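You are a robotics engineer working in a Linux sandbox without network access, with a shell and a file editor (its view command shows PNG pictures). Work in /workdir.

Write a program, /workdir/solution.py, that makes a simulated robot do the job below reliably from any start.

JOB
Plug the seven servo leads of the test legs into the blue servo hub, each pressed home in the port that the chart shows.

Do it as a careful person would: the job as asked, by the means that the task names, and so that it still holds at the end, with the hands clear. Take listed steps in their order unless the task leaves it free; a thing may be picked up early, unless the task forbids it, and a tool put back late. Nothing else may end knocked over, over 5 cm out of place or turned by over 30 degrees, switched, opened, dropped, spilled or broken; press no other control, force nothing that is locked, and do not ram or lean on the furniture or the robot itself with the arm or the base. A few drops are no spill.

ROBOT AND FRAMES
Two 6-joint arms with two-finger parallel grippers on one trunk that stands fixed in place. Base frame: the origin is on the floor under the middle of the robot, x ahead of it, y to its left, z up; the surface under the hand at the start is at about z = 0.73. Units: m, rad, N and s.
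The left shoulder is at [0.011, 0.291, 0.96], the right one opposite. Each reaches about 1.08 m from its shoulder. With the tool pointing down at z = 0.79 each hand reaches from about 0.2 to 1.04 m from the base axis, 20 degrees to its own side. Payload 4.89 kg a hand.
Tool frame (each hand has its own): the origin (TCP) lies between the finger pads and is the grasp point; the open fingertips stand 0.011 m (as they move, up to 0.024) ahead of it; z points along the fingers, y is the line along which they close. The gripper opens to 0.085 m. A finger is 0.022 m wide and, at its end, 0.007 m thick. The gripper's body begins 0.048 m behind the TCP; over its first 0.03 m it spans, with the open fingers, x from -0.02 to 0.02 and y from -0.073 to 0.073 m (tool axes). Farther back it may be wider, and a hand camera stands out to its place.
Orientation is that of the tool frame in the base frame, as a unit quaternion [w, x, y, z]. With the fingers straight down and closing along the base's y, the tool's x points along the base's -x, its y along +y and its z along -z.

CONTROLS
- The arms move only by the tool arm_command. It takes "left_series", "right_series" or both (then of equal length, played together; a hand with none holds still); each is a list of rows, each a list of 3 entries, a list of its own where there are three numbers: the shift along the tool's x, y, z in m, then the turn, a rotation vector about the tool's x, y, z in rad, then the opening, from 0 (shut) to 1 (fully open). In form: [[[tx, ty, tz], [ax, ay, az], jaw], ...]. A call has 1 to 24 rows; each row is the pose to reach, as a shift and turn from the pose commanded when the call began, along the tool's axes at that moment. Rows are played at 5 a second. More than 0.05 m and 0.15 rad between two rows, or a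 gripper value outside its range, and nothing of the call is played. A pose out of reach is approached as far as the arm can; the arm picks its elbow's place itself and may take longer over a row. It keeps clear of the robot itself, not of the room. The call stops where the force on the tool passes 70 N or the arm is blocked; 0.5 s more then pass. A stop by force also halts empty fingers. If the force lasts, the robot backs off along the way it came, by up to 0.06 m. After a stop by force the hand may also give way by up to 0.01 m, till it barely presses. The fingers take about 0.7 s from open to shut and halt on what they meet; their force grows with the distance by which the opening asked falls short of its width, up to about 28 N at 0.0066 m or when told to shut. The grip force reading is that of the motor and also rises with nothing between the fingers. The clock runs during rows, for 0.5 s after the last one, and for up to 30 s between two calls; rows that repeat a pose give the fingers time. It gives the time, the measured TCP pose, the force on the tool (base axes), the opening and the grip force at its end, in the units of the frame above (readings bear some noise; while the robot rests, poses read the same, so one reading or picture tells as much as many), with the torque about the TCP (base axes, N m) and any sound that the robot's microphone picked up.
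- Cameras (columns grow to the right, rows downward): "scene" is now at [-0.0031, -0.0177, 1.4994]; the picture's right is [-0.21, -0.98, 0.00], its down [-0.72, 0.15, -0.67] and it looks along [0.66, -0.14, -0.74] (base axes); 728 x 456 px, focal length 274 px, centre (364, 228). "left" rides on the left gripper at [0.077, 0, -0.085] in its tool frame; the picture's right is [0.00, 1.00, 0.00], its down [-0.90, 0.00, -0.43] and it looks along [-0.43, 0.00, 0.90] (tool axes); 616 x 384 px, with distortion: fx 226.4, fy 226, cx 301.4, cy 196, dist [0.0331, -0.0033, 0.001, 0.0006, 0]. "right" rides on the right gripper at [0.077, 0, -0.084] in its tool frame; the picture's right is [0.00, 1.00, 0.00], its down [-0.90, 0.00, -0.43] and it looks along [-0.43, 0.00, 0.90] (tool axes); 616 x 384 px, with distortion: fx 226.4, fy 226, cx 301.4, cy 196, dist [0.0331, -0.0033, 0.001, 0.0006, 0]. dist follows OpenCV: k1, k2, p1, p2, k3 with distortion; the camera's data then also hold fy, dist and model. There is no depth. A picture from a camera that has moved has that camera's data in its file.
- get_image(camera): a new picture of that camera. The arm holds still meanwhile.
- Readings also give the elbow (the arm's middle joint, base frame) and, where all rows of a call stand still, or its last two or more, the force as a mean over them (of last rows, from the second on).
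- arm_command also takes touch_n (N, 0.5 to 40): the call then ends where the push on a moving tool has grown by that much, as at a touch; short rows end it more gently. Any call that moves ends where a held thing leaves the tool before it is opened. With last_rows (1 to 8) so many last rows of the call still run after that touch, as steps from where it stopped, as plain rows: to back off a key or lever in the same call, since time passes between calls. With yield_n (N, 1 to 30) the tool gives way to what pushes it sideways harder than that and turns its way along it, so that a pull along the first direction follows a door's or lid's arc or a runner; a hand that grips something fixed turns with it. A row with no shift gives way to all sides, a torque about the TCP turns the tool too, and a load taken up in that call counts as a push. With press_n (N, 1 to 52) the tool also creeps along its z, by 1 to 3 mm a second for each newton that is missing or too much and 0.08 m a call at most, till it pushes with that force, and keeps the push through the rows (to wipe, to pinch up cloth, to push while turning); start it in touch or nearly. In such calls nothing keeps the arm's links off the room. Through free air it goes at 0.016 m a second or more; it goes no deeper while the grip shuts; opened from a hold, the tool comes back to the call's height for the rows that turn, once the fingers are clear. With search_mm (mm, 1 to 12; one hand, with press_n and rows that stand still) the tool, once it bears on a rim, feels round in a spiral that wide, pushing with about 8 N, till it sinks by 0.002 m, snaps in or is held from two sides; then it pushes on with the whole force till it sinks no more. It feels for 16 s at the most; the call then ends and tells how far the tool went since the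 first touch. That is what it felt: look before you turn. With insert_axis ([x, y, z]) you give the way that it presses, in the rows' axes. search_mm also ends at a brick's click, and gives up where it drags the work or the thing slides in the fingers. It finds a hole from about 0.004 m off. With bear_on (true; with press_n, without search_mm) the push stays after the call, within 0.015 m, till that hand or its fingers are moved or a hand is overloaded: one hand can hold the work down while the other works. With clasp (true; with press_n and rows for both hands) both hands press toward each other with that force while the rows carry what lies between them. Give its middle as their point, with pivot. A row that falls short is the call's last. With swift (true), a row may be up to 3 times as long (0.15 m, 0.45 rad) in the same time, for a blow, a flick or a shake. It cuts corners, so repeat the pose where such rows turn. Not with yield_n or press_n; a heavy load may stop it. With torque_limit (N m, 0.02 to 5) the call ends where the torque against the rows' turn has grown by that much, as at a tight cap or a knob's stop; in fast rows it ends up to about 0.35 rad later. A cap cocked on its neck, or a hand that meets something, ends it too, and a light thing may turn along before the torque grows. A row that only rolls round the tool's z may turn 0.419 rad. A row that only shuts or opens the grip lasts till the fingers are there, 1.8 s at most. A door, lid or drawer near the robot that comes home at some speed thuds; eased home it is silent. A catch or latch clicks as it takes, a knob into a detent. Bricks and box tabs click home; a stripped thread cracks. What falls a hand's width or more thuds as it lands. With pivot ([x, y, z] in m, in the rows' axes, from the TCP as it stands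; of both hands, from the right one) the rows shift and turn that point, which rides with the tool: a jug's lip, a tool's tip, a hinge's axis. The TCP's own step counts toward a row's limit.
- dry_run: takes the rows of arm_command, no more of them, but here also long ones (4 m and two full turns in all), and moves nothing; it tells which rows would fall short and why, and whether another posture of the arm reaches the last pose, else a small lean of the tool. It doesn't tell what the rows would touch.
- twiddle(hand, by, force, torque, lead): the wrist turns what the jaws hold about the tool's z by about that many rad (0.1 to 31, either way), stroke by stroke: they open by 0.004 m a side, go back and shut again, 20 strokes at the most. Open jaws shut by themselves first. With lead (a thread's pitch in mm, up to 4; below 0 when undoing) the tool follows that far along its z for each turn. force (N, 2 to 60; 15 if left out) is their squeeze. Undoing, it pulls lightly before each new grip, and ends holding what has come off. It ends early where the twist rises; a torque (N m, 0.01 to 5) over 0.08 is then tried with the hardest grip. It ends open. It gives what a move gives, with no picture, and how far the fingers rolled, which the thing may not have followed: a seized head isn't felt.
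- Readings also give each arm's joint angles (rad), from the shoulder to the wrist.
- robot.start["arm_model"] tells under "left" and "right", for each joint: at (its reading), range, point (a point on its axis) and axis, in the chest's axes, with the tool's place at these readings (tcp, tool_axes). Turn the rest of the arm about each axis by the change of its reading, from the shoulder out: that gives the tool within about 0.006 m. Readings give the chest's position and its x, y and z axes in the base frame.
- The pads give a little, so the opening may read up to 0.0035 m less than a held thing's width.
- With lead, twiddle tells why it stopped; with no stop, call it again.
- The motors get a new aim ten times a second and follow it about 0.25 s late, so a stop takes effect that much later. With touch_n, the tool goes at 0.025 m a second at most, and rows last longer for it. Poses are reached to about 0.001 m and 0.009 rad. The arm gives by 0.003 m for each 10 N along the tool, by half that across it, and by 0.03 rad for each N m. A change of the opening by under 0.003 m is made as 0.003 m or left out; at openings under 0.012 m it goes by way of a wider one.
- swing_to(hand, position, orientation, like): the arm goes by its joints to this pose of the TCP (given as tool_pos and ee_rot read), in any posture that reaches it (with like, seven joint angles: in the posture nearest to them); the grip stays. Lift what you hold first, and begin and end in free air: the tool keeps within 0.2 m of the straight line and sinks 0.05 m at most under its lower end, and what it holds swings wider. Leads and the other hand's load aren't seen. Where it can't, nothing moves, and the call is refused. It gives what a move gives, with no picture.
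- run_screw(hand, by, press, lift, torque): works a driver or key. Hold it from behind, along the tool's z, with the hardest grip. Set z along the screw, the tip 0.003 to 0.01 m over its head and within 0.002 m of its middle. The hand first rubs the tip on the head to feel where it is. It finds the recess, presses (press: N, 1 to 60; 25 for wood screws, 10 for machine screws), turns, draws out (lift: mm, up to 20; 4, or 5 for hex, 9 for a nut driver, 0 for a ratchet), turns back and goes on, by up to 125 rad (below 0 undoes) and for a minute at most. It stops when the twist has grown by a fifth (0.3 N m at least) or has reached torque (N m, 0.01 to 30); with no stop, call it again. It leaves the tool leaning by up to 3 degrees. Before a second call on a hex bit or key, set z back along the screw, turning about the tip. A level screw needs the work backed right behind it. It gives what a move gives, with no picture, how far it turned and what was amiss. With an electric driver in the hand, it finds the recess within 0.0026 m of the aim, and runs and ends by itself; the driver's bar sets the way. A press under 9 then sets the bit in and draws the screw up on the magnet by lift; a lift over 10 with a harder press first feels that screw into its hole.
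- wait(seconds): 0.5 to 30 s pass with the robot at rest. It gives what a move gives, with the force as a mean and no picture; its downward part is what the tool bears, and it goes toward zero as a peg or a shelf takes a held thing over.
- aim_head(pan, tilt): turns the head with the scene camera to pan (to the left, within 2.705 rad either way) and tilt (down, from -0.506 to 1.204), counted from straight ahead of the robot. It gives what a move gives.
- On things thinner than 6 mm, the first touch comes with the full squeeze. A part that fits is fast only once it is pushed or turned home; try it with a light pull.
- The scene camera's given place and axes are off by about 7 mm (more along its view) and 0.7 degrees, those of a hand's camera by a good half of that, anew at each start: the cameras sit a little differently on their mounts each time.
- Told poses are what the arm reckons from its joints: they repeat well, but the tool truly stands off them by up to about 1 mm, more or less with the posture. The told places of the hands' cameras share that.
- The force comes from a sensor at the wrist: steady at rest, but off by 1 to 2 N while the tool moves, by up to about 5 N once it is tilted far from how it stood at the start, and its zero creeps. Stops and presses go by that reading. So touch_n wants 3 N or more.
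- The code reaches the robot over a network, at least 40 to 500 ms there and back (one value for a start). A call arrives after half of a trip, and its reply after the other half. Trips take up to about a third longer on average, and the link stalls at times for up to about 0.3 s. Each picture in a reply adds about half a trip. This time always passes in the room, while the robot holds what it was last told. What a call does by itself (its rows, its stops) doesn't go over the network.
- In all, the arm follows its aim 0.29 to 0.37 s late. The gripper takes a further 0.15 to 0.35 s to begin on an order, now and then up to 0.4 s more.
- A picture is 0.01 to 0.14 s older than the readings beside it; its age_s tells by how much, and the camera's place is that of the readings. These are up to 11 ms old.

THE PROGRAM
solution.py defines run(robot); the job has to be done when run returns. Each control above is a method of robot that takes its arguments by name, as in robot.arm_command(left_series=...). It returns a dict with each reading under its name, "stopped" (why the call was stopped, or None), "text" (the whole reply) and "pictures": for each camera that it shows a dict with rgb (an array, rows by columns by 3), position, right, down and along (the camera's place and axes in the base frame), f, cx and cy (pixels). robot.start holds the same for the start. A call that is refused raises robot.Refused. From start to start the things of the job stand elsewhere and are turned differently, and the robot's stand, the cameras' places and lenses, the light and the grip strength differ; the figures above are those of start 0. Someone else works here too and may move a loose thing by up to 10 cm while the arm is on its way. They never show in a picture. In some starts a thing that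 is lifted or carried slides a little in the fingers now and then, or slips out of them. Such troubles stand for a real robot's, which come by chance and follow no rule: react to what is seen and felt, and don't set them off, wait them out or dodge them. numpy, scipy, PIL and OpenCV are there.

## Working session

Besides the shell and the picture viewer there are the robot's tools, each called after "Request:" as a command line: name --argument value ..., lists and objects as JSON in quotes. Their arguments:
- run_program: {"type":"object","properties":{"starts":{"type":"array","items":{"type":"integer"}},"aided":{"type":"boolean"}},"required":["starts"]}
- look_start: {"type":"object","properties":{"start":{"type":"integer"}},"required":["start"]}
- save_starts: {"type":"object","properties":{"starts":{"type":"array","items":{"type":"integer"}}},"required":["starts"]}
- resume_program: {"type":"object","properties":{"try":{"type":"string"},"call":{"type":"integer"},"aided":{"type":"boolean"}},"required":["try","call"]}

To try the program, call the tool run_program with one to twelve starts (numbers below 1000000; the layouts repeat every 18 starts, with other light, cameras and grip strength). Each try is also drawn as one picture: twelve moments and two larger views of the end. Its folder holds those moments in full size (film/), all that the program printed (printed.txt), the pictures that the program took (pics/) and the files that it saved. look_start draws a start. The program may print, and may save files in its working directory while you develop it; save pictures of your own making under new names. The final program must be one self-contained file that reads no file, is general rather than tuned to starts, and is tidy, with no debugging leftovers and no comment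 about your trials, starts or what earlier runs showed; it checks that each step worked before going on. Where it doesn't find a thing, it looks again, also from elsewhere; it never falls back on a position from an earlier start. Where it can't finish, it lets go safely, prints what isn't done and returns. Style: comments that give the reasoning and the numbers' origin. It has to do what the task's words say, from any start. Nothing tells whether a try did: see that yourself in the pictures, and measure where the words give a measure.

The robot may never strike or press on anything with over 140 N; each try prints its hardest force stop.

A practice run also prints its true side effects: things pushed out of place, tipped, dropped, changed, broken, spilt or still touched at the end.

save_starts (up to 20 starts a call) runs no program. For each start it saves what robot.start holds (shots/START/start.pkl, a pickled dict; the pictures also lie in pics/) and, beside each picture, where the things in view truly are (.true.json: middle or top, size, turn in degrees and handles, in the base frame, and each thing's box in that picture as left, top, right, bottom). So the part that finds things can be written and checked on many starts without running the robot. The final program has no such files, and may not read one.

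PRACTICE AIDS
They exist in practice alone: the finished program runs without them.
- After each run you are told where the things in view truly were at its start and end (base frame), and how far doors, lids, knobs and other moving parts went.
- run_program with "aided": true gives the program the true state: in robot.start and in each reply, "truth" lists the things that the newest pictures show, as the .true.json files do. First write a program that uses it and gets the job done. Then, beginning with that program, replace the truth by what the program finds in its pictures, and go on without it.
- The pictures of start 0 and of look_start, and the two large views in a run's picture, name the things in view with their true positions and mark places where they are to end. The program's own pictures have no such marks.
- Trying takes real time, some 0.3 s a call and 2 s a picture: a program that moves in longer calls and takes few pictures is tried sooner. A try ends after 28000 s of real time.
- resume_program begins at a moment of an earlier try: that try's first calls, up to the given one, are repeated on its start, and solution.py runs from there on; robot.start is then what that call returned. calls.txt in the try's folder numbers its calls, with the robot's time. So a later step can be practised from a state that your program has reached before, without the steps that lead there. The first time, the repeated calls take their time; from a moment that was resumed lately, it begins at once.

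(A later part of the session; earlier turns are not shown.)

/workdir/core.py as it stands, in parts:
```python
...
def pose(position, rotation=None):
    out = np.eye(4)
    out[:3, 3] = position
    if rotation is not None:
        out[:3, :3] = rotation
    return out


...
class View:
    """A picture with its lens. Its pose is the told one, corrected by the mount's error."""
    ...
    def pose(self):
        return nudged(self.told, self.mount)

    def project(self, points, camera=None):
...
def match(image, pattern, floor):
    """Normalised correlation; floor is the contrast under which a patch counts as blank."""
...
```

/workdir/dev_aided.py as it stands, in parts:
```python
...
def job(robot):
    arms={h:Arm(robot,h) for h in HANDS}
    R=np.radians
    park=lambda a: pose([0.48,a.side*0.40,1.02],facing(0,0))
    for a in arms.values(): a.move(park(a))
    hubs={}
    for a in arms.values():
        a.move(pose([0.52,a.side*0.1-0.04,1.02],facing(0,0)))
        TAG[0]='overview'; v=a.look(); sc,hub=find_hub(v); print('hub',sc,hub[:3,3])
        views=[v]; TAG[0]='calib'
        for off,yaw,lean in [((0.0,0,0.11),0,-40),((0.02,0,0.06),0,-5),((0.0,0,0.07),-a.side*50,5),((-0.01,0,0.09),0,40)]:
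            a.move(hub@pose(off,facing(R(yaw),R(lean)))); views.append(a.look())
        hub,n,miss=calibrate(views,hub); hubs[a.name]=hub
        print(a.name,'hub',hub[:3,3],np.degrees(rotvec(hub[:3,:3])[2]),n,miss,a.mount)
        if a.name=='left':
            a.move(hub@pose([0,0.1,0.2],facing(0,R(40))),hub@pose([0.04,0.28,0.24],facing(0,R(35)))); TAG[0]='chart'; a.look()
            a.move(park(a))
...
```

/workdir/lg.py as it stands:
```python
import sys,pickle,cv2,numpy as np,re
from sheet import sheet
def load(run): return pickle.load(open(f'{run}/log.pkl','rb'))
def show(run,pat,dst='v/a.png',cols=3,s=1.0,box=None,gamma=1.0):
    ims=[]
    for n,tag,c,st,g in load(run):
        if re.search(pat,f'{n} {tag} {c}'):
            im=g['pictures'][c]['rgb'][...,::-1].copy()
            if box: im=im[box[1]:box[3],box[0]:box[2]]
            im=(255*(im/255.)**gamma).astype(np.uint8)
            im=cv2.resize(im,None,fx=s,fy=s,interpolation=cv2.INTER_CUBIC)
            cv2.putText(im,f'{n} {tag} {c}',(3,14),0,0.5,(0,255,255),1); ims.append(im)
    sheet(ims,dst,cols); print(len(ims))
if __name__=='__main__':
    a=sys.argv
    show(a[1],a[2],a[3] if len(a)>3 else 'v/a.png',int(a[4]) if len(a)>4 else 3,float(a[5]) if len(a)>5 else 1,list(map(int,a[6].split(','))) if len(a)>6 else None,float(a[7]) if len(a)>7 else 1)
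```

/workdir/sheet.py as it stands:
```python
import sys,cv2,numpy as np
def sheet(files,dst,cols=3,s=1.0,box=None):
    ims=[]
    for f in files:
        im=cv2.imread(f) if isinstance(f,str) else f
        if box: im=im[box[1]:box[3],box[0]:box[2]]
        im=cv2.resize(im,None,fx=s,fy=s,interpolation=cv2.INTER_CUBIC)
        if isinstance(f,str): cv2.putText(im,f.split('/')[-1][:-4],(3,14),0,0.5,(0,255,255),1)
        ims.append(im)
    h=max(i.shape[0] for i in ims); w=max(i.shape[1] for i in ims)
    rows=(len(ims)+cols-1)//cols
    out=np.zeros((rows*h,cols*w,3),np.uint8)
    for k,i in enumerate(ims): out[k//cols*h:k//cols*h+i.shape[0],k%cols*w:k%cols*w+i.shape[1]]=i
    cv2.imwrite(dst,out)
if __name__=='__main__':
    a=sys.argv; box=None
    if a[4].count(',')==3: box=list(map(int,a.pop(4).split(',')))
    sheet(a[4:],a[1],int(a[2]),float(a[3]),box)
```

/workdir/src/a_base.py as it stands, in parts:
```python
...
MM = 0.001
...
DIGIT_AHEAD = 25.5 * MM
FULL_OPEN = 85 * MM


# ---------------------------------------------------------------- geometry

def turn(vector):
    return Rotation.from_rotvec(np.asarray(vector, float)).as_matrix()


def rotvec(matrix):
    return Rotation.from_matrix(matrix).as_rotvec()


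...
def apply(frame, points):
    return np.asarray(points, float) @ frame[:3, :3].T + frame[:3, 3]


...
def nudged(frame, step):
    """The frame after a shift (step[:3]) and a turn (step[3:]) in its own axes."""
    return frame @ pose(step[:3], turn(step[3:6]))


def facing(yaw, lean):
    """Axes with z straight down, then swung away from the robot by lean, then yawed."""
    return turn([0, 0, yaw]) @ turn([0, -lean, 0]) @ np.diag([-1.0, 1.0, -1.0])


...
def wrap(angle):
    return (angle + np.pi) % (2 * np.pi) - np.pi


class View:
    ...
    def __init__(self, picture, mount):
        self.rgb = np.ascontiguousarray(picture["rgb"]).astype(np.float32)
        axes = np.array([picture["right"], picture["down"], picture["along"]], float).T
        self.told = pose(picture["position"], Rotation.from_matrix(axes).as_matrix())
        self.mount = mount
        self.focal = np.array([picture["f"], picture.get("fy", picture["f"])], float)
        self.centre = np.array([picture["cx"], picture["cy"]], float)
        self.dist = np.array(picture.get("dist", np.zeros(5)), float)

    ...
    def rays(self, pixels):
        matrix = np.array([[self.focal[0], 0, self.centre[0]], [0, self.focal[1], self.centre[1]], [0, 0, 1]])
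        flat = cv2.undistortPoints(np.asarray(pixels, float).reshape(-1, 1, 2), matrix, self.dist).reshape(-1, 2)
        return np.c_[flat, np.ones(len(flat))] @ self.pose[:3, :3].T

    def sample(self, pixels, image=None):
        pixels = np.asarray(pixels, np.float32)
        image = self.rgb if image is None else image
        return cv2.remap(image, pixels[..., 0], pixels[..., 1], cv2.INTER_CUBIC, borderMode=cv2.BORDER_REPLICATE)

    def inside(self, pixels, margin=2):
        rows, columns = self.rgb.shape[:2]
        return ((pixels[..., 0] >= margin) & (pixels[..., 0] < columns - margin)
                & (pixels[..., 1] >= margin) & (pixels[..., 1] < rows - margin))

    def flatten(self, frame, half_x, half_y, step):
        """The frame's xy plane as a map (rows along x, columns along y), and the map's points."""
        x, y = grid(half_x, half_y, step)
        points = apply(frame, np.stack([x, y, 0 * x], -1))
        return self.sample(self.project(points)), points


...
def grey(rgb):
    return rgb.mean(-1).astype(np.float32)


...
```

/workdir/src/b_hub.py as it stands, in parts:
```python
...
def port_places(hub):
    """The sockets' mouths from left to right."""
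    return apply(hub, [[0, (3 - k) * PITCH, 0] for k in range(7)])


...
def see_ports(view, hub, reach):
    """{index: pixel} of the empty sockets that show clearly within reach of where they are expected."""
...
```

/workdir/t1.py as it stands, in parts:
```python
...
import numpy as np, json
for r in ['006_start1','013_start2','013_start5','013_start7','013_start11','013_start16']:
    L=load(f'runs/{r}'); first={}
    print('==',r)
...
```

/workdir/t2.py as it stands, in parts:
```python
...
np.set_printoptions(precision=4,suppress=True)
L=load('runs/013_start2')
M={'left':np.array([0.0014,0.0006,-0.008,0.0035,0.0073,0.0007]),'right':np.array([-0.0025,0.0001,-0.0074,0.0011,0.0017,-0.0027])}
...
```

View /workdir/v/a.png

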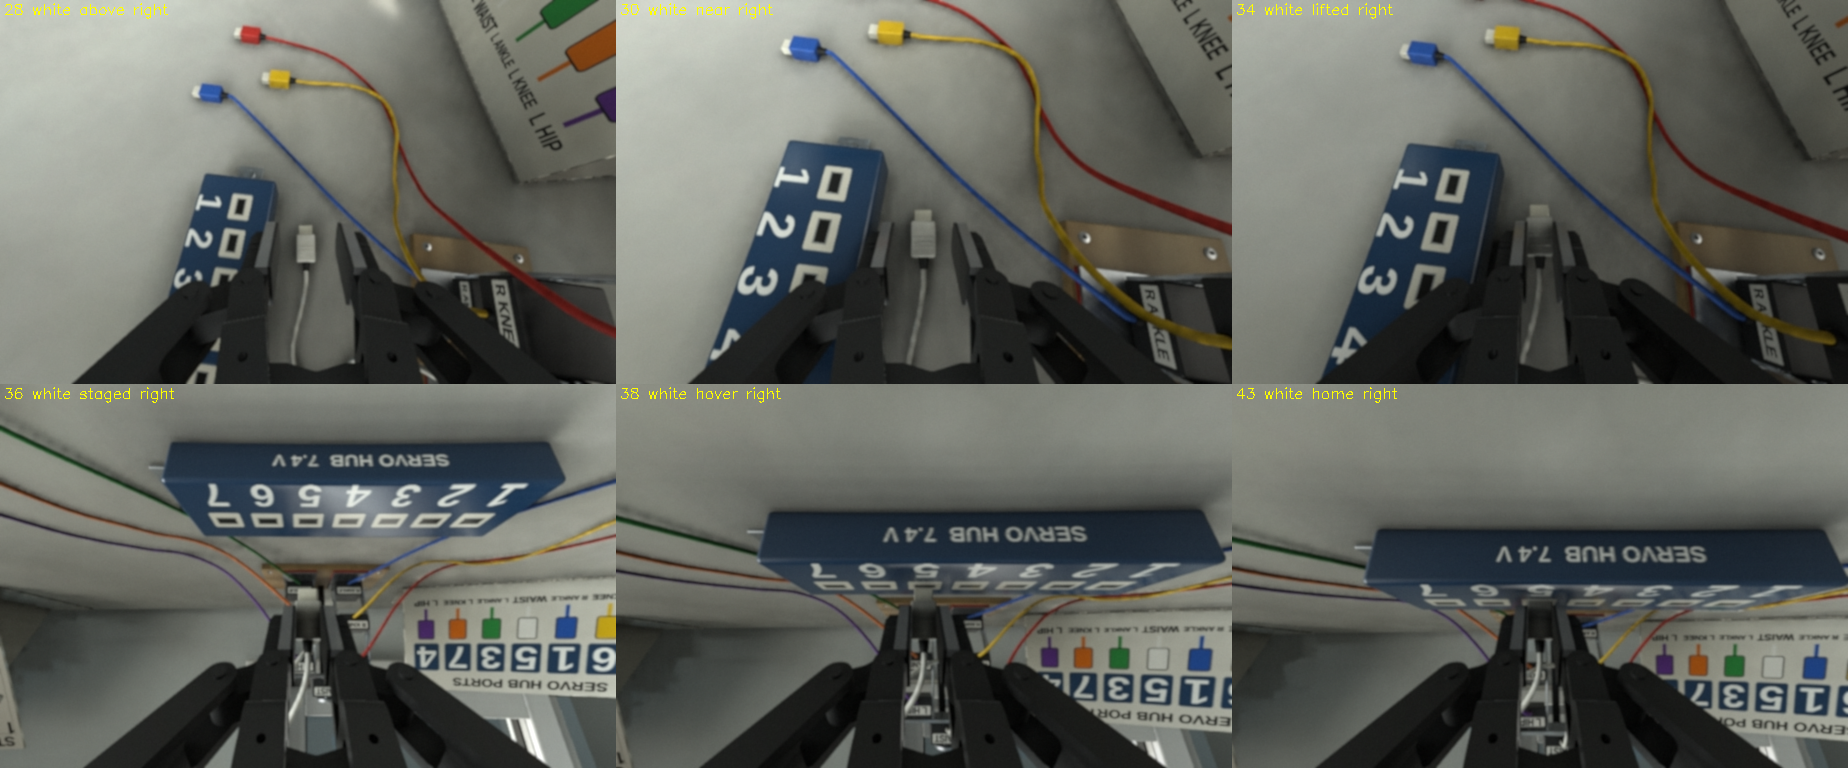

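```bash
cd /workdir && cat > t3.py <<'E'
from lg import load
from core import *
from sheet import sheet
import re
def mounts(r):
    M={}
    for l in open(f'runs/{r}/printed.txt'):
        m=re.match(r'(left|right) hub .*\[([^\]]*)\]\s*$',l)
        if m: M[m[1]]=np.array(m[2].split(),float)
    return M
if __name__=='__main__':
  ims=[]
  for r in ['006_start1','013_start2','013_start5','013_start7','013_start11','013_start16']:
    L=load(f'runs/{r}'); M=mounts(r); row=[]
    for n,tag,c,st,g in L:
        if c=='scene' or not(tag in('overview','calib','white above','white near','white lifted','white staged','white hover')): continue
        t=[t for t in g.get('truth',[]) if t['name']=='white plug']
        if not t: continue
        v=View(g['pictures'][c],M.get(c,np.zeros(6))); p=v.project(t[0]['centre']); d=np.linalg.norm(v.pose[:3,3]-t[0]['centre'])
        h=int(0.035*226/d)
        im=cv2.getRectSubPix(g['pictures'][c]['rgb'],(2*h,2*h),tuple(map(float,p)))[...,::-1]
        im=cv2.resize(im,(150,150),interpolation=cv2.INTER_CUBIC); cv2.putText(im,f'{n} {tag[-6:]}',(2,12),0,0.4,(0,255,255),1); row.append(im)
    row=row[:3]+row[-9:]
    ims+=row+[np.zeros((150,150,3),np.uint8)]*(12-len(row))
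  sheet(ims,'v/a.png',12)
E
python3 t3.py
```

```text
(no output)
```

View /workdir/v/a.png

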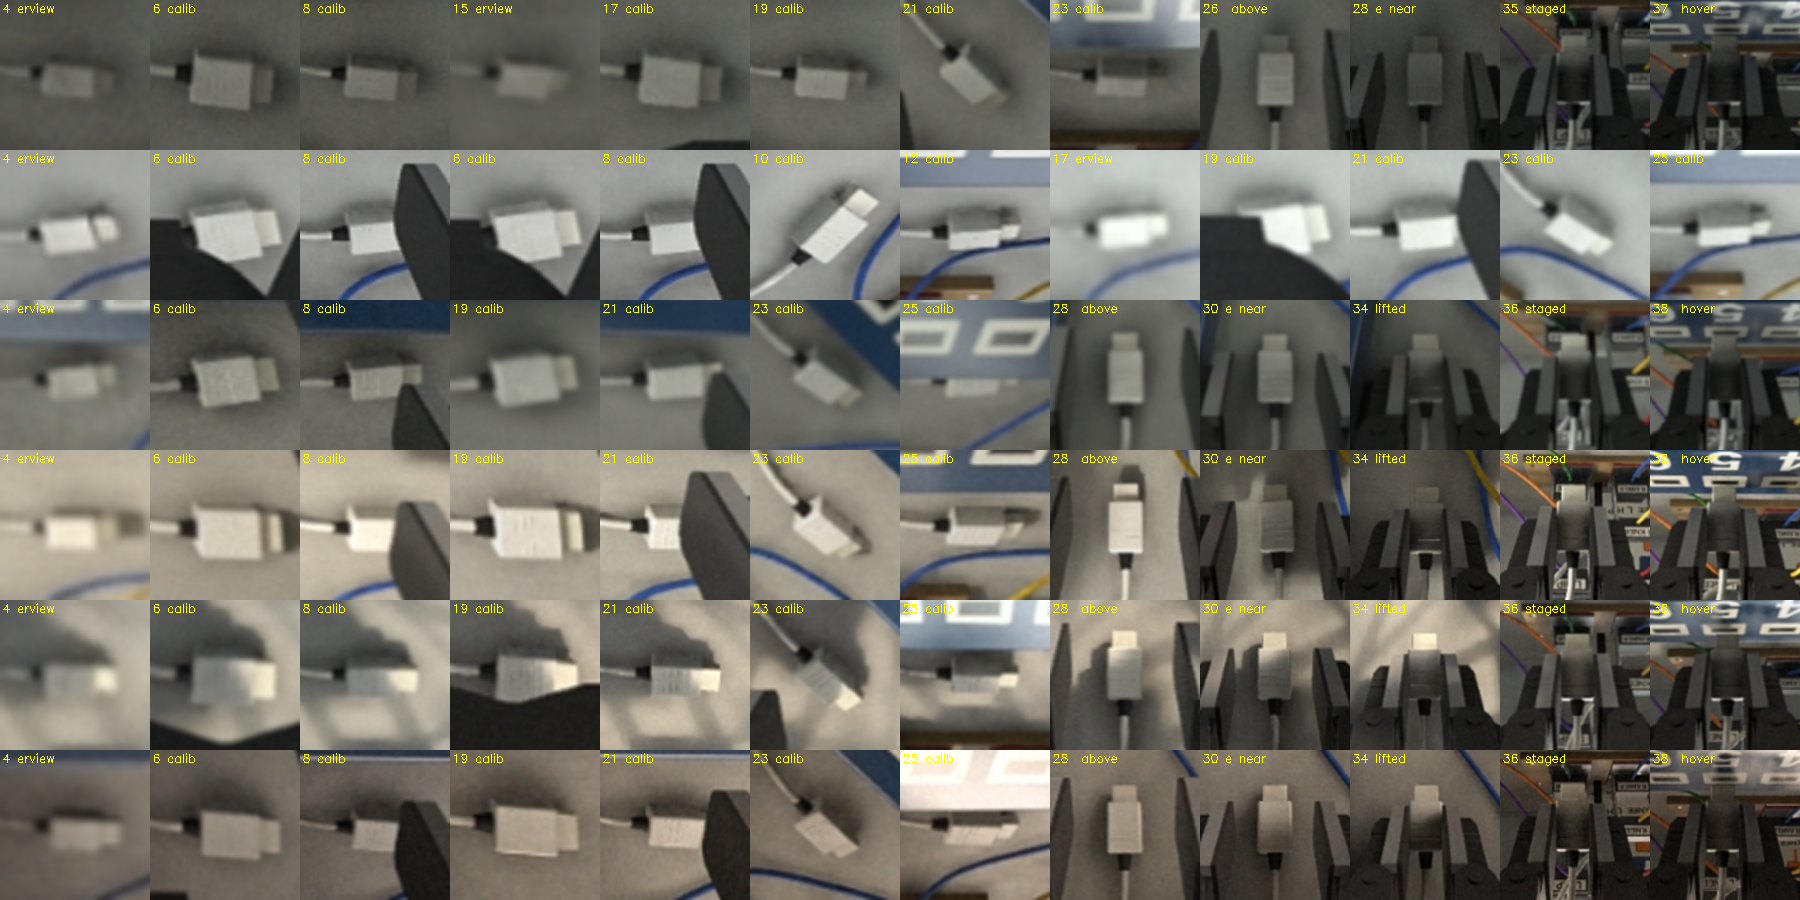

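```bash
cd /workdir && cat > t4.py <<'E'
from t3 import *
ims=[]
for r in ['013_start2','013_start5','013_start7','013_start11','013_start16']:
    for n,tag,c,st,g in load(f'runs/{r}'):
        if tag=='chart': ims.append(g['pictures'][c]['rgb'][...,::-1].copy())
r='013_start11'; M=mounts(r)
for n,tag,c,st,g in load(f'runs/{r}'):
    if n==48:
        v=View(g['pictures'][c],M[c]); w,x,y,z=st[c+'_ee_rot']; T=pose(st[c+'_tool_pos'],Rotation.from_quat([x,y,z,w]).as_matrix())
        im=(255*(g['pictures'][c]['rgb'][...,::-1]/255.)**0.5).astype(np.uint8).copy(); w=0.016
        for s in (1,-1):
            P=[[0.011,s*w,0.0235],[0.011,s*(w+.007),0.0235],[0.011,s*(w+.0125),0.012],[0.0135,s*(w+.015),-0.014],[0.0135,s*(w+.032),-0.027],[0.0135,s*0.068,-0.062]]
            cv2.polylines(im,[np.round(v.project(apply(T,P))*8).astype(np.int32)],False,(0,255,255),1,cv2.LINE_AA,3)
        ims.append(im)
sheet(ims,'v/a.png',3)
E
python3 t4.py
```

```text
(no output)
```

View /workdir/v/a.png

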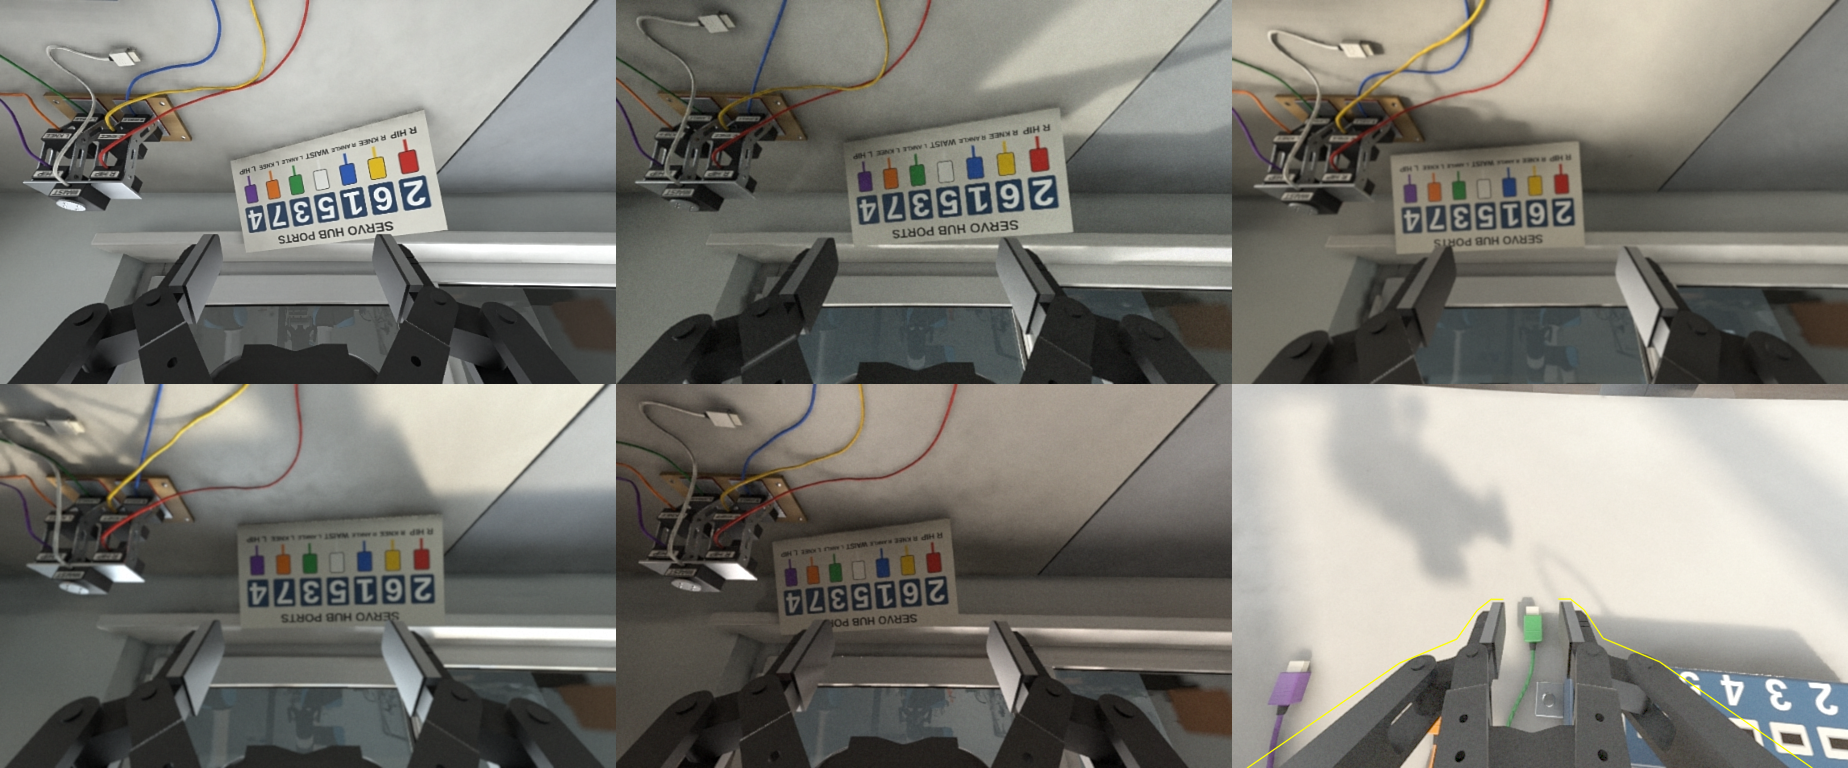

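```bash
cd /workdir && cat > t5.py <<'E'
from t3 import *
np.set_printoptions(precision=4,suppress=True)
r='013_start2'; M=mounts(r); L=load(f'runs/{r}')
T={t['name']:t for n,tag,c,st,g in L for t in g.get('truth',[])}; ch=T['port chart']; print(ch)
V=[View(g['pictures'][c],M[c]) for n,tag,c,st,g in L if tag=='chart' or n in (12,)]
C=pose([*ch['centre'][:2],0.73],turn([0,0,np.radians(ch['yaw']+90)]))
# photo-consistency over plane (x0, lean)
best=[]
for lean in range(10,45,2):
  for x0 in np.arange(-0.08,0.0,0.002):
    F=C@pose([x0,0,0],turn([0,np.radians(lean)-np.pi/2,0]))@pose([0.09,-0.09,0])
    a=[grey(v.flatten(F,0.06,0.06,0.002)[0]) for v in V]
    best.append((np.corrcoef(a[0].ravel(),a[1].ravel())[0,1],lean,x0))
best.sort(); print(best[-4:]); _,lean,x0=best[-1]
F=C@pose([x0,0,0],turn([0,np.radians(lean)-np.pi/2,0]))@pose([0.09,0,0])
ims=[np.clip(v.flatten(F,0.11,0.2,0.0004)[0][::-1,::-1,::-1],0,255).astype(np.uint8).copy() for v in V[1:]]
cv2.imwrite('v/a.png',np.vstack(ims))
E
python3 t5.py
```

```text
{'name': 'port chart', 'centre': [0.841, 0.177, 0.815], 'size': [0.36, 0.12, 0.17], 'yaw': -69.0, 'tilt': 0, 'foot_top_z': [0.73, 0.9]}
[(np.float64(0.5758174672167309), 30, np.float64(-0.061999999999999986)), (np.float64(0.5773953748958044), 32, np.float64(-0.06599999999999999)), (np.float64(0.5922387811938714), 30, np.float64(-0.06399999999999999)), (np.float64(0.5949647658738026), 32, np.float64(-0.06799999999999999))]
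```

View /workdir/v/a.png

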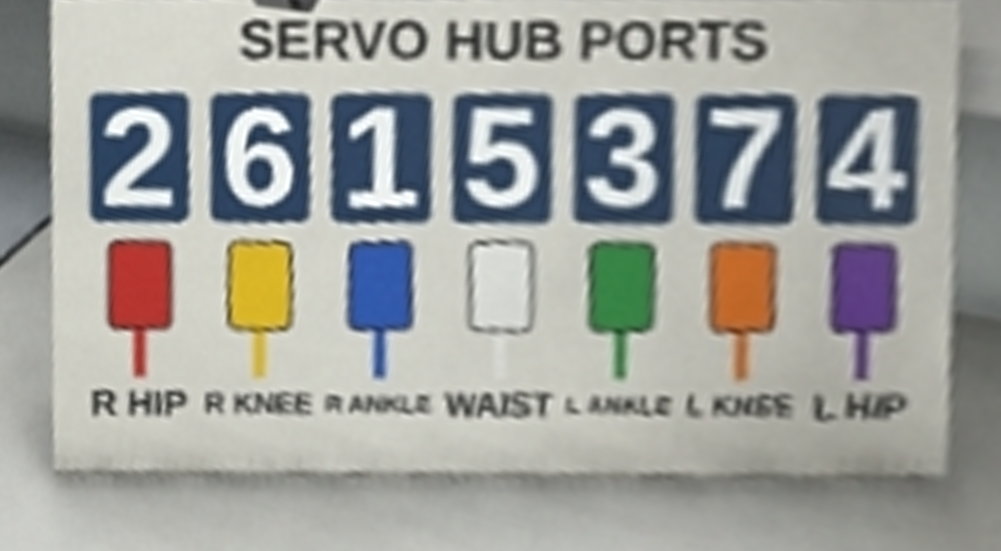

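```bash
cd /workdir && cat > t6.py <<'E'
from t3 import *
np.set_printoptions(precision=2,suppress=True)
def truepose(t,col):
    yaw=np.radians(t['yaw']-90)
    if col=='white' and abs(wrap(yaw+np.pi/2))>np.pi/2: yaw+=np.pi
    if col!='white' and abs(wrap(yaw))>np.pi/2: yaw+=np.pi
    return pose([t['centre'][0],t['centre'][1],0.7355],facing(wrap(yaw),-np.pi/2))@pose([0,0,0.0095])
RUNS=['006_start1','013_start2','013_start5','013_start7','013_start11','013_start16']
if __name__=='__main__':
  ims=[]; C={}
  for r in RUNS:
    L=load(f'runs/{r}'); M=mounts(r)
    for n,tag,c,st,g in L:
        if c=='scene': continue
        v=View(g['pictures'][c],M.get(c,np.zeros(6))); white=np.median(v.rgb[:230].reshape(-1,3),0); white/=white.mean()
        for t in g.get('truth',[]):
            col=t['name'].split()[0]
            if 'plug' not in t['name'] or t['tilt']!=90 or t['centre'][2]>0.737: continue
            P=truepose(t,col); p=v.project(apply(P,[0.0055,0,-0.011]))
            if (tag in(col+' near',col+' above') or tag=='overview') and v.inside(p,10) and (tag!='overview' or p[1]<225):
                k=v.sample(p[None,None])[0,0]/white; C.setdefault(col,[]).append(np.r_[k/k.sum(),k.mean()])
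            if tag==col+' near' and r in('013_start2','013_start11') and len(ims)<6:
                F=P@pose([0.003,0,-0.0095],np.array([[0,0,-1],[0,1,0],[1,0,0.]]))
                im=np.clip(v.flatten(F,0.025,0.0125,0.0001)[0][::-1,:,::-1],0,255); im=(255*(im/255)**0.7).astype(np.uint8).copy()
                for z in (0.009,0,-0.022,-0.028): cv2.line(im,(0,int(250-(z+0.0095)*1e4)),(30,int(250-(z+0.0095)*1e4)),(0,255,255),1)
                for y in (-75,-55,-30,30,55,75): cv2.line(im,(125+y,0),(125+y,30),(0,255,255),1)
                ims.append(im)
  sheet(ims,'v/a.png',6)
  for k,a in C.items(): a=np.array(a); print(k,len(a),np.median(a,0),a.min(0),a.max(0))
E
python3 t6.py
```

```text
red 23 [ 0.63  0.19  0.18 83.72] [ 0.56  0.17  0.16 40.6 ] [  0.67   0.22   0.21 126.71]
yellow 24 [  0.49   0.41   0.09 128.98] [ 0.45  0.39  0.08 67.66] [  0.5    0.43   0.15 188.21]
blue 24 [  0.16   0.28   0.55 100.66] [ 0.13  0.27  0.5  44.89] [  0.21   0.29   0.6  140.14]
white 20 [  0.33   0.33   0.33 138.45] [ 0.33  0.33  0.32 64.93] [  0.34   0.34   0.34 248.05]
green 23 [ 0.22  0.51  0.27 62.88] [ 0.2   0.45  0.26 37.09] [  0.25   0.55   0.3  105.49]
orange 24 [ 0.58  0.3   0.12 90.41] [ 0.52  0.29  0.06 45.71] [  0.63   0.32   0.18 134.67]
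purple 22 [ 0.33  0.21  0.46 69.21] [ 0.32  0.18  0.41 30.83] [  0.33   0.27   0.49 116.32]
```

View /workdir/v/a.png

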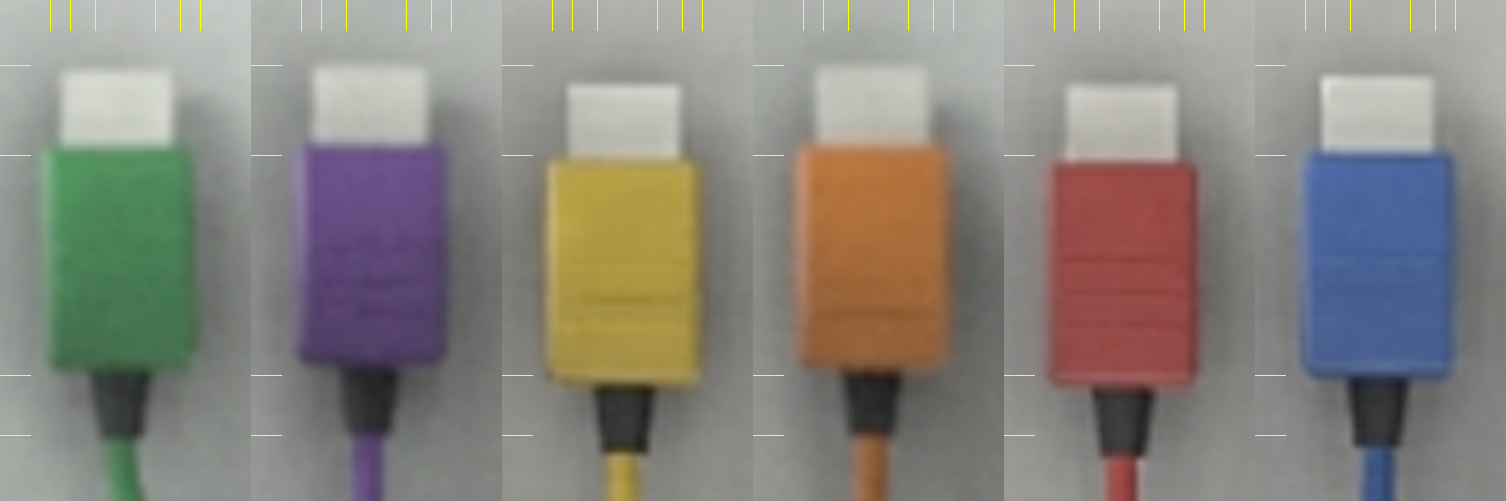

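```bash
cd /workdir && cat > src/c_plug.py <<'E'


# ---------------------------------------------------------------- the plugs
# Plug frame: origin where the nose leaves the body, z along the nose, x out of a broad face.

CHROMA = np.array([[1, -1, 0], [1, 1, -2]]) / np.sqrt([[2], [6]])


def chroma(rgb):
    """Colour without its brightness: a point of the plane with grey at the origin."""
    rgb = np.asarray(rgb, np.float32)
    return (rgb @ CHROMA.T / (rgb.sum(-1, keepdims=True) + 15)).astype(np.float32)


def unlikeness(rgb, colour):
    """How far off a colour is; shade and glare change its strength, so hue counts more."""
    seen, wanted = chroma(rgb), chroma(COLOURS[colour])
    if colour == "white":
        return np.linalg.norm(seen, axis=-1)
    along = wanted / np.linalg.norm(wanted)
    return np.hypot(seen @ [-along[1], along[0]], 0.5 * (seen - wanted) @ along)


def colour_of(rgb):
    return min(COLOURS, key=lambda colour: unlikeness(rgb, colour))


def colour_map(view, colour):
    """How much of the colour each pixel holds. Hues over 27 degrees off, the neighbours', give none."""
    if colour is None or colour == "white":
        return grey(view.rgb)
    along = chroma(COLOURS[colour]) / np.linalg.norm(chroma(COLOURS[colour]))
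    seen = view.rgb @ CHROMA.T
    return np.maximum(seen @ along - 2 * abs(seen @ [-along[1], along[0]]), 0).astype(np.float32)


def slopes(view, colour, blur):
    """The colour map's gradient, evened out so that a clear edge gives about 1 in sun and in shade."""
    if (colour, blur) not in view.memo:
        image = cv2.GaussianBlur(colour_map(view, colour), (0, 0), blur)
        slope = np.dstack([cv2.Sobel(image, cv2.CV_32F, 1, 0), cv2.Sobel(image, cv2.CV_32F, 0, 1)]) / 8
        power = cv2.GaussianBlur((slope ** 2).sum(-1), (0, 0), 2.5 * blur)
        grain = (1 + 0.025 * cv2.GaussianBlur(grey(view.rgb), (0, 0), 4)) / blur
        view.memo[colour, blur] = slope / np.sqrt(2 * power + grain ** 2)[..., None]
    return view.memo[colour, blur]


def loops(corners, pieces):
    """Closed runs of points round four-cornered faces."""
    corners = np.asarray(corners, float)
    share = (np.arange(pieces) / pieces)[:, None]
    points = corners[:, :, None] * (1 - share) + np.roll(corners, -1, 1)[:, :, None] * share
    return np.concatenate([points.reshape(len(corners), -1, 3), corners[:, :1]], 1)


def block(rear, front, pieces):
    """The faces between two rectangles (half x, half y, z), each anticlockwise as seen from outside."""
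    back, ahead = ([[sx * x, sy * y, z] for sx, sy in ((1, 1), (-1, 1), (-1, -1), (1, -1))]
                   for x, y, z in (rear, front))
    return loops([[back[k - 1], back[k], ahead[k], ahead[k - 1]] for k in range(4)] + [back[::-1], ahead], pieces)


BODY_FACES = block((THICK / 2, WIDE / 2, -LONG), (THICK / 2, WIDE / 2, 0), 4)
NOSE_FACES = block((2.5 * MM, 5.5 * MM, 0), (2.5 * MM, 5.5 * MM, NOSE), 2)[:4]
BOOT_FACES = block((2 * MM, 2 * MM, -LONG - BOOT), (2.8 * MM, 2.8 * MM, -LONG), 2)[:5]


def placed(poses, points):
    """The points in each of many frames."""
    flat = np.asarray(points, float).reshape(-1, 3) @ poses[:, :3, :3].transpose(0, 2, 1) + poses[:, None, :3, 3]
    return flat.reshape(len(poses), *np.shape(points))


def standout(view, slope, poses, faces, lit=False):
    """For each pose, how evenly the map rises all round into the faces that the camera sees: -1 to 1.

    Edges between two seen faces cancel, which leaves the outline. With lit, a face counts as far
    as it looks up: a white side is no brighter than the table.
    """
    points = placed(poses, faces)
    pixels = view.project(points)
    step, middle = np.diff(pixels, axis=2), (pixels[:, :, 1:] + pixels[:, :, :-1]) / 2
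    rise = view.sample(middle.reshape(len(poses), -1, 2), slope, cv2.INTER_LINEAR).reshape(middle.shape)
    rise = rise * view.inside(middle)[..., None]
    inflow = (rise[..., 0] * step[..., 1] - rise[..., 1] * step[..., 0]).sum(2)
    area = (middle[..., 1] * step[..., 0]).sum(2)
    weight = (area > 0).astype(float)
    if lit:
        normals = np.cross(faces[:, 1] - faces[:, 0], faces[:, -2] - faces[:, 0])
        normals /= np.linalg.norm(normals, axis=1, keepdims=True)
        weight *= np.clip(1.4 * poses[:, 2, :3] @ normals.T, 0, 1)
    # An outline is about 4.2 times as long as the root of the area inside it.
    return (weight * inflow).sum(1) / (4.2 * np.sqrt(np.maximum(area, 0).sum(1)) + 1e-6)


def plug_score(views, colour, poses, blur, lit=True):
    """How well a plug at each pose explains the pictures: coloured body, black boot, pale nose."""
    total = 0
    for view in views:
        bright = slopes(view, None, blur)
        body = standout(view, slopes(view, colour, blur), poses, BODY_FACES, lit and colour == "white")
        boot = -standout(view, bright, poses, BOOT_FACES)
        nose = standout(view, bright, poses, NOSE_FACES, lit)
        total = total + 0.45 * body + 0.25 * boot + 0.15 * nose + 0.15 * np.minimum(body, boot)
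    return total / len(views)


def scatter(poses, spread, count, dice):
    """Copies of the poses, each shifted and turned at random in its own axes."""
    steps = dice.uniform(-1, 1, (count, 6)) * spread
    moves = np.tile(np.eye(4), (count, 1, 1))
    moves[:, :3, 3], moves[:, :3, :3] = steps[:, :3], turn(steps[:, 3:])
    return poses[np.arange(count) % len(poses)] @ moves


def climb(score, starts, spread, count=600, rounds=6):
    """(score, pose) of the best pose found by scattering ever closer round the best so far."""
    dice = np.random.default_rng(0)
    best, spread = np.reshape(starts, (-1, 4, 4)), np.asarray(spread, float)
    for level in range(rounds):
        poses = np.concatenate([best, scatter(best, spread * 0.5 ** level, count, dice)])
        values = score(poses, level)
        best = poses[np.argsort(-values)[:max(1, count // 50 >> level)]]
    return values.max(), best[0]


def body_colour(views, plug):
    """The colour in the middle of the plug's body."""
    points = apply(plug, [[[0, y * MM, z * MM] for y in (-3, 0, 3)] for z in (-7, -11, -15)])
    return np.median([view.sample(view.project(points)) for view in views], axis=(0, 1, 2))


def lying(place, yaw, table):
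    """A plug flat on the table with its body's middle over the place; at yaw 0 its nose points to the robot."""
    return pose([place[0], place[1], table + THICK / 2], facing(yaw, -np.pi / 2)) @ pose([0, 0, LONG / 2])


def fit_lying(views, colour, guess, reach, swing):
    """Slide and turn a lying plug till it fits, first on blurred edges, which draw from farther."""
    def score(poses, level):
        return plug_score(views, colour, poses, 1.6 if level < 2 else 0.9)

    return climb(score, guess, [0, reach, reach, swing, 0, 0])
E
python3 - <<'E'
import re
s=open('/workdir/src/a_base.py').read()
s=s.replace('''FULL_OPEN = 85 * MM
''','''FULL_OPEN = 85 * MM
THICK, WIDE, LONG = 11 * MM, 15 * MM, 22 * MM
NOSE, BOOT = 8 * MM, 7 * MM
COLOURS = {"red": (189, 57, 54), "orange": (174, 90, 36), "yellow": (147, 123, 27), "green": (66, 153, 81),
           "blue": (48, 84, 165), "purple": (99, 63, 138), "white": (200, 200, 200)}
''')
s=s.replace('''        self.rgb = np.ascontiguousarray(picture["rgb"]).astype(np.float32)
''','''        self.rgb = np.ascontiguousarray(picture["rgb"]).astype(np.float32)
        # The bare table fills most of the picture above the fingers: it sets the white balance.
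        table = np.median(self.rgb[:220:3, ::3].reshape(-1, 3), 0) + 1
        self.rgb *= table.mean() / table
        self.memo = {}
''')
s=s.replace('''    def sample(self, pixels, image=None):''','''    def sample(self, pixels, image=None, how=cv2.INTER_CUBIC):''').replace("pixels[..., 1], cv2.INTER_CUBIC, borderMode","pixels[..., 1], how, borderMode")
open('/workdir/src/a_base.py','w').write(s)
s=open('/workdir/src/b_hub.py').read()
s=s.replace('placed(','moved(')
open('/workdir/src/b_hub.py','w').write(s)
E
cat src/a_base.py src/b_hub.py src/c_plug.py > core.py
sed -i 's/0.0095/0.0105/g' t6.py
cat > t7.py <<'E'
from t6 import *
import time
rng=np.random.default_rng(1)
E={}
t0=time.time();N=0
for r in RUNS:
    L=load(f'runs/{r}'); M=mounts(r)
    for n,tag,c,st,g in L:
        if c=='scene' or tag.split()[-1] not in('near','above'): continue
        col=tag.split()[0]; v=View(g['pictures'][c],M.get(c,np.zeros(6)))
        t=[t for t in g['truth'] if t['name']==col+' plug'][0]; P=truepose(t,col)
        G=nudged(P,np.r_[0,rng.uniform(-5,5,2)*MM,rng.uniform(-.3,.3),0,0])
        sc,Q=fit_lying([v],col,G,8*MM,0.5); N+=1
        d=np.linalg.inv(P)@Q
        E.setdefault((r[4:],c,tag.split()[-1]),[]).append('%s %.2f %s(%.1f %.1f %.0f)'%(col[:2],sc,'' if colour_of(body_colour([v],Q))==col else '!',d[1,3]*1e3,d[2,3]*1e3,np.degrees(rotvec(d[:3,:3])[0])))
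for k,v in sorted(E.items()): print(*k,'|',' '.join(v))
print((time.time()-t0)/N)
E
python3 t7.py
```

```text
start1 left above | ye 0.90 (-0.3 -1.2 0) re 0.92 (-1.1 -0.7 -0) bl 0.93 (-0.7 -0.9 0)
start1 left near | ye 0.90 (-0.1 -1.1 0) bl 0.92 (-0.8 -1.0 0)
start1 right above | wh 0.79 (0.4 -1.4 -0) gr 0.87 (-1.1 -0.5 2) pu 0.88 (-1.4 -0.2 1) or 0.89 (-1.0 -0.4 0)
start1 right near | wh 0.80 (0.3 -1.6 -0) pu 0.83 (-1.2 -0.2 1) or 0.86 (-0.6 -0.2 -0)
start11 left above | ye 0.88 (-0.6 1.0 1) re 0.89 (-0.5 1.1 -0) bl 0.89 (-0.4 0.2 -0)
start11 left near | ye 0.88 (-0.4 0.8 0) re 0.85 (-0.3 1.0 -0) bl 0.88 (-0.4 0.7 -0)
start11 right above | wh 0.67 (-0.2 0.9 -0) gr 0.85 (0.9 0.9 0) pu 0.88 (1.0 0.3 -1) or 0.83 (0.4 0.6 1)
start11 right near | wh 0.53 (0.2 0.8 -1) gr 0.86 (0.8 0.9 1) pu 0.83 (0.6 0.1 0) or 0.87 (0.7 0.6 1)
start16 left above | ye 0.86 (0.8 -1.7 0) re 0.92 (0.9 -1.6 1) bl 0.91 (0.8 -1.4 0)
start16 left near | ye 0.85 (0.7 -1.3 0) re 0.89 (1.3 -1.5 0) bl 0.89 (0.6 -1.4 1)
start16 right above | wh 0.83 (0.0 -1.1 0) gr 0.90 (-1.5 -0.2 1) pu 0.88 (-0.8 0.1 1) or 0.91 (-1.4 0.3 1)
start16 right near | wh 0.77 (0.2 -0.9 0) gr 0.82 (-1.6 -0.0 1) pu 0.82 (-1.0 0.2 0) or 0.91 (-1.1 0.3 0)
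start2 left above | ye 0.93 (-0.6 -1.8 -0) re 0.94 (-1.0 -1.8 0) bl 0.93 (-0.3 -1.1 0)
start2 left near | ye 0.93 (-0.2 -1.6 -0) re 0.93 (-0.7 -1.8 0) bl 0.93 (-0.1 -0.9 -0)
start2 right above | gr 0.89 (-1.0 -0.0 1) pu 0.88 (-0.3 0.4 -0) or 0.90 (-0.7 -0.1 0)
start2 right near | gr 0.86 (-1.0 -0.2 1) pu 0.83 (-0.7 0.2 0) or 0.90 (-0.8 -0.1 1)
start5 left above | ye 0.88 (0.3 -0.0 1) re 0.91 (-0.2 -0.8 1) bl 0.89 (-0.2 -0.9 0)
start5 left near | ye 0.90 (0.3 -0.3 0) re 0.91 (0.0 -0.6 0) bl 0.90 (-0.4 -0.8 0)
start5 right above | wh 0.66 (0.2 -0.5 0) gr 0.81 (-1.1 -0.5 2) pu 0.80 (-1.3 -0.5 2) or 0.83 (-0.9 -0.5 2)
start5 right near | wh 0.70 (0.0 -0.7 0) gr 0.81 (-1.3 -0.6 1) pu 0.81 (-1.3 -0.4 1) or 0.83 (-0.7 -0.5 1)
start7 left above | ye 0.86 (-0.4 -0.6 2) re 0.86 (0.4 -0.7 2) bl 0.87 (0.0 -0.8 1)
start7 left near | ye 0.85 (0.0 -0.7 1) re 0.88 (0.6 -0.6 1) bl 0.82 (0.2 -0.8 1)
start7 right above | wh 0.82 (0.3 -0.8 0) gr 0.86 (-0.3 0.1 1) pu 0.87 (-0.8 -1.2 1) or 0.88 (-0.5 -0.8 0)
start7 right near | wh 0.52 (0.5 -0.8 -0) gr 0.78 (-0.1 0.1 1) pu 0.80 (-1.0 -1.2 1) or 0.85 (-0.8 -0.8 1)
0.09610984623432159
```

```bash
cd /workdir && cat > t8.py <<'E'
from t6 import *
PORT=dict(red=2,yellow=6,blue=1,white=5,green=3,orange=7,purple=4)
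def tool(st,c):
    w,x,y,z=st[c+'_ee_rot']; return pose(st[c+'_tool_pos'],Rotation.from_quat([x,y,z,w]).as_matrix())
def hubs(r):
    M={}
    for l in open(f'runs/{r}/printed.txt'):
        m=re.match(r'(left|right) hub \[([^\]]*)\] (\S+)',l)
        if m: M[m[1]]=pose(np.array(m[2].split(),float),turn([0,0,np.radians(float(m[3]))]))
    return M
H=pose([0,0,0],turn([0,np.radians(-45),0])); H[:3,3]=np.array([-0.0043,0,-0.018])-H[:3,:3]@[-0.011,0,0.0235]
if __name__=='__main__':
 for r in RUNS[1:]:
    L=load(f'runs/{r}'); M=mounts(r); HB=hubs(r); out={}
    for n,tag,c,st,g in L:
        if c=='scene' or tag.split()[-1] not in('lifted','staged','hover','home'): continue
        col,what=tag.split(); v=View(g['pictures'][c],M[c]); T=tool(st,c); P=T@np.linalg.inv(H); hub=HB[c]
        if what in out.get((c,col),{}): continue
        if what=='home':
            s='home (%.1f %.1f %.1f)'%tuple(1e3*(P[:3,3]-port_places(hub)[PORT[col]-1]))
        else:
            sc,Q=climb(lambda p,l: plug_score([v],col,p,1.6 if l<2 else 0.9,False),P,[0,2*MM,6*MM,0,0,0],200)
            d=np.linalg.inv(P)@Q
            s='%.2f y%.1f z%.1f'%(sc,d[1,3]*1e3,d[2,3]*1e3)
            if what=='staged':
                seen=see_ports(v,hub,3*MM); o=[]
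                for k,px in seen.items():
                    ray=v.rays([px])[0]; p=v.pose[:3,3]+ray*(hub[2,3]-v.pose[2,3])/ray[2]; o.append(p-port_places(hub)[k])
                if o: s+=' ports%d (%.1f %.1f)'%(len(o),*(1e3*np.median(o,0))[:2])
        out.setdefault((c,col),{})[what]=s
    print(r)
    for k,v in sorted(out.items()): print(' ',k[0][0],k[1][:3],' | '.join(v.values()))
E
python3 t8.py
```

```text
013_start2
  l blu 0.81 y0.2 z-1.3 | 0.67 y-0.1 z-1.2 ports2 (0.0 0.0) | 0.57 y0.0 z-1.6 | home (-0.8 -0.2 -0.8)
  l red 0.82 y-0.4 z-1.8 | 0.75 y0.3 z-2.0 ports3 (0.3 0.3) | 0.66 y-0.1 z-1.8 | home (-0.9 -0.4 -1.6)
  l yel 0.84 y0.1 z-1.6 | 0.75 y0.3 z-1.6 ports5 (0.4 0.2) | 0.72 y-0.1 z-1.3 | home (-0.9 -0.4 -1.1)
  r gre 0.62 y-0.8 z-0.9 | 0.63 y-0.7 z-1.0 ports7 (0.1 0.3) | 0.49 y-0.6 z-1.0 | home (-0.9 0.6 -0.8)
  r ora 0.79 y-0.7 z0.6 | 0.69 y-0.8 z-0.1 ports3 (-0.3 -0.0) | 0.61 y-0.9 z-0.6 | home (-0.4 0.9 -0.1)
  r pur 0.66 y-1.1 z0.1 | 0.63 y-1.1 z-0.4 ports6 (0.5 -0.1) | 0.52 y-0.8 z0.1 | home (-0.7 0.5 -0.2)
013_start5
  l blu 0.79 y0.4 z-1.4 | 0.60 y0.0 z-1.8 ports1 (0.3 -0.1) | 0.54 y0.2 z-1.6 | home (-0.7 -0.5 -1.3)
  l red 0.78 y0.4 z-0.8 | 0.60 y0.4 z-0.4 ports2 (0.2 0.1) | 0.60 y0.2 z-1.3 | home (-1.5 -0.6 -0.7)
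  l yel 0.82 y0.5 z-0.6 | 0.67 y0.5 z-0.2 ports4 (-0.3 -0.0) | 0.63 y0.3 z-0.2
  r gre 0.58 y-0.8 z-0.4 | 0.54 y-1.0 z-0.3 ports4 (0.1 -0.2) | 0.42 y-0.7 z-0.1 | home (-0.4 1.1 -0.1)
  r ora 0.71 y-0.8 z-0.2 | 0.58 y-1.0 z-0.7 ports3 (0.3 -0.1) | 0.54 y-0.3 z-0.6 | home (0.3 1.0 -0.8)
  r pur 0.59 y-1.3 z-0.5 | 0.44 y-0.8 z-0.4 ports3 (0.1 0.1) | 0.44 y-0.8 z-0.5 | home (0.4 0.9 -0.4)
  r whi 0.60 y-0.1 z-0.4 | 0.31 y-0.8 z0.1 ports7 (0.4 0.0) | 0.22 y-0.7 z0.0 | home (0.2 0.8 -0.0)
013_start7
  l blu 0.57 y0.3 z-0.9 | 0.60 y0.6 z-0.6 | 0.50 y0.5 z-1.2 | home (-0.6 -0.6 -0.6)
  l red 0.76 y0.5 z-0.6 | 0.64 y0.3 z-0.5 ports1 (-0.1 -0.0) | 0.53 y0.4 z-0.7 | home (-1.2 -0.6 -0.4)
  l yel 0.69 y0.0 z-0.8 | 0.72 y0.5 z-0.5 ports4 (-0.0 0.2) | 0.63 y0.3 z-1.0 | home (-0.8 -0.5 -0.5)
  r gre 0.54 y-0.6 z0.8 | 0.63 y-0.5 z0.8 ports5 (0.5 -0.0) | 0.49 y-0.5 z3.2 | home (1.1 0.8 3.0)
  r ora 0.68 y-0.8 z-0.8 | 0.75 y-0.5 z-0.6 ports2 (-0.5 0.1) | 0.62 y-0.3 z-0.3 | home (-0.9 0.3 -0.4)
  r pur 0.56 y-0.3 z-1.1 | 0.55 y-0.2 z0.0 ports3 (0.4 -0.2) | 0.51 y-0.7 z-0.2 | home (-0.5 0.5 0.1)
  r whi 0.44 y0.5 z-0.2 | 0.37 y-0.3 z0.1 ports7 (-0.1 -0.0) | 0.23 y-0.3 z0.3 | home (-0.2 0.7 0.4)
013_start11
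  l blu 0.71 y-0.5 z1.3 | 0.57 y-0.5 z-0.5 ports1 (-0.3 0.5) | 0.37 y-0.4 z-0.6 | home (0.3 0.3 -0.5)
  l red 0.72 y-0.6 z1.8 | 0.53 y-0.6 z0.3 ports1 (-0.1 0.1) | 0.46 y-0.5 z0.2 | home (0.7 0.2 0.0)
  l yel 0.67 y-0.5 z1.3 | 0.63 y-0.2 z0.5 ports2 (1.0 1.4) | 0.55 y-0.4 z1.0 | home (1.7 0.0 0.1)
  r ora 0.65 y1.0 z0.8 | 0.63 y0.8 z0.9 ports2 (-0.3 -0.4) | 0.55 y1.1 z0.6 | home (0.4 -0.7 0.5)
  r pur 0.54 y0.6 z0.5 | 0.48 y0.9 z-0.1 ports3 (0.0 -0.0) | 0.35 y0.9 z1.2
  r whi 0.45 y-0.3 z1.2 | 0.41 y0.4 z0.2 ports5 (0.4 -0.0) | 0.33 y0.0 z-0.0 | home (0.7 -0.6 -0.0)
013_start16
  l blu 0.74 y0.1 z-1.2 | 0.50 y0.2 z-1.2 | 0.33 y0.5 z-0.8 | home (-0.8 -0.4 -0.9)
  l red 0.71 y0.6 z-2.6 | 0.53 y0.2 z-2.4 | 0.41 y0.4 z-2.5 | home (-1.1 0.2 -2.3)
  l yel 0.81 y0.2 z-1.4 | 0.57 y0.3 z-1.4 ports2 (-0.7 -0.2) | 0.46 y0.3 z-1.6 | home (-1.1 -0.3 -1.4)
  r gre 0.51 y-0.7 z-0.7 | 0.42 y-1.0 z-0.5 ports2 (-0.1 0.1) | 0.24 y-0.9 z-0.9 | home (0.2 1.0 -1.1)
  r ora 0.72 y-1.0 z0.2 | 0.64 y-1.1 z-0.1 ports1 (-1.8 -1.6) | 0.47 y-0.9 z0.2 | home (0.3 0.6 -0.8)
  r pur 0.47 y-0.4 z-0.6 | 0.43 y-1.0 z-0.2 ports2 (-0.5 0.0) | 0.32 y-0.6 z-0.5 | home (-0.1 1.3 -0.9)
  r whi 0.51 y0.1 z-0.8 | 0.34 y-1.0 z0.1 ports2 (-0.7 -0.4) | 0.28 y-1.3 z0.2 | home (-0.2 0.9 -0.7)
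```

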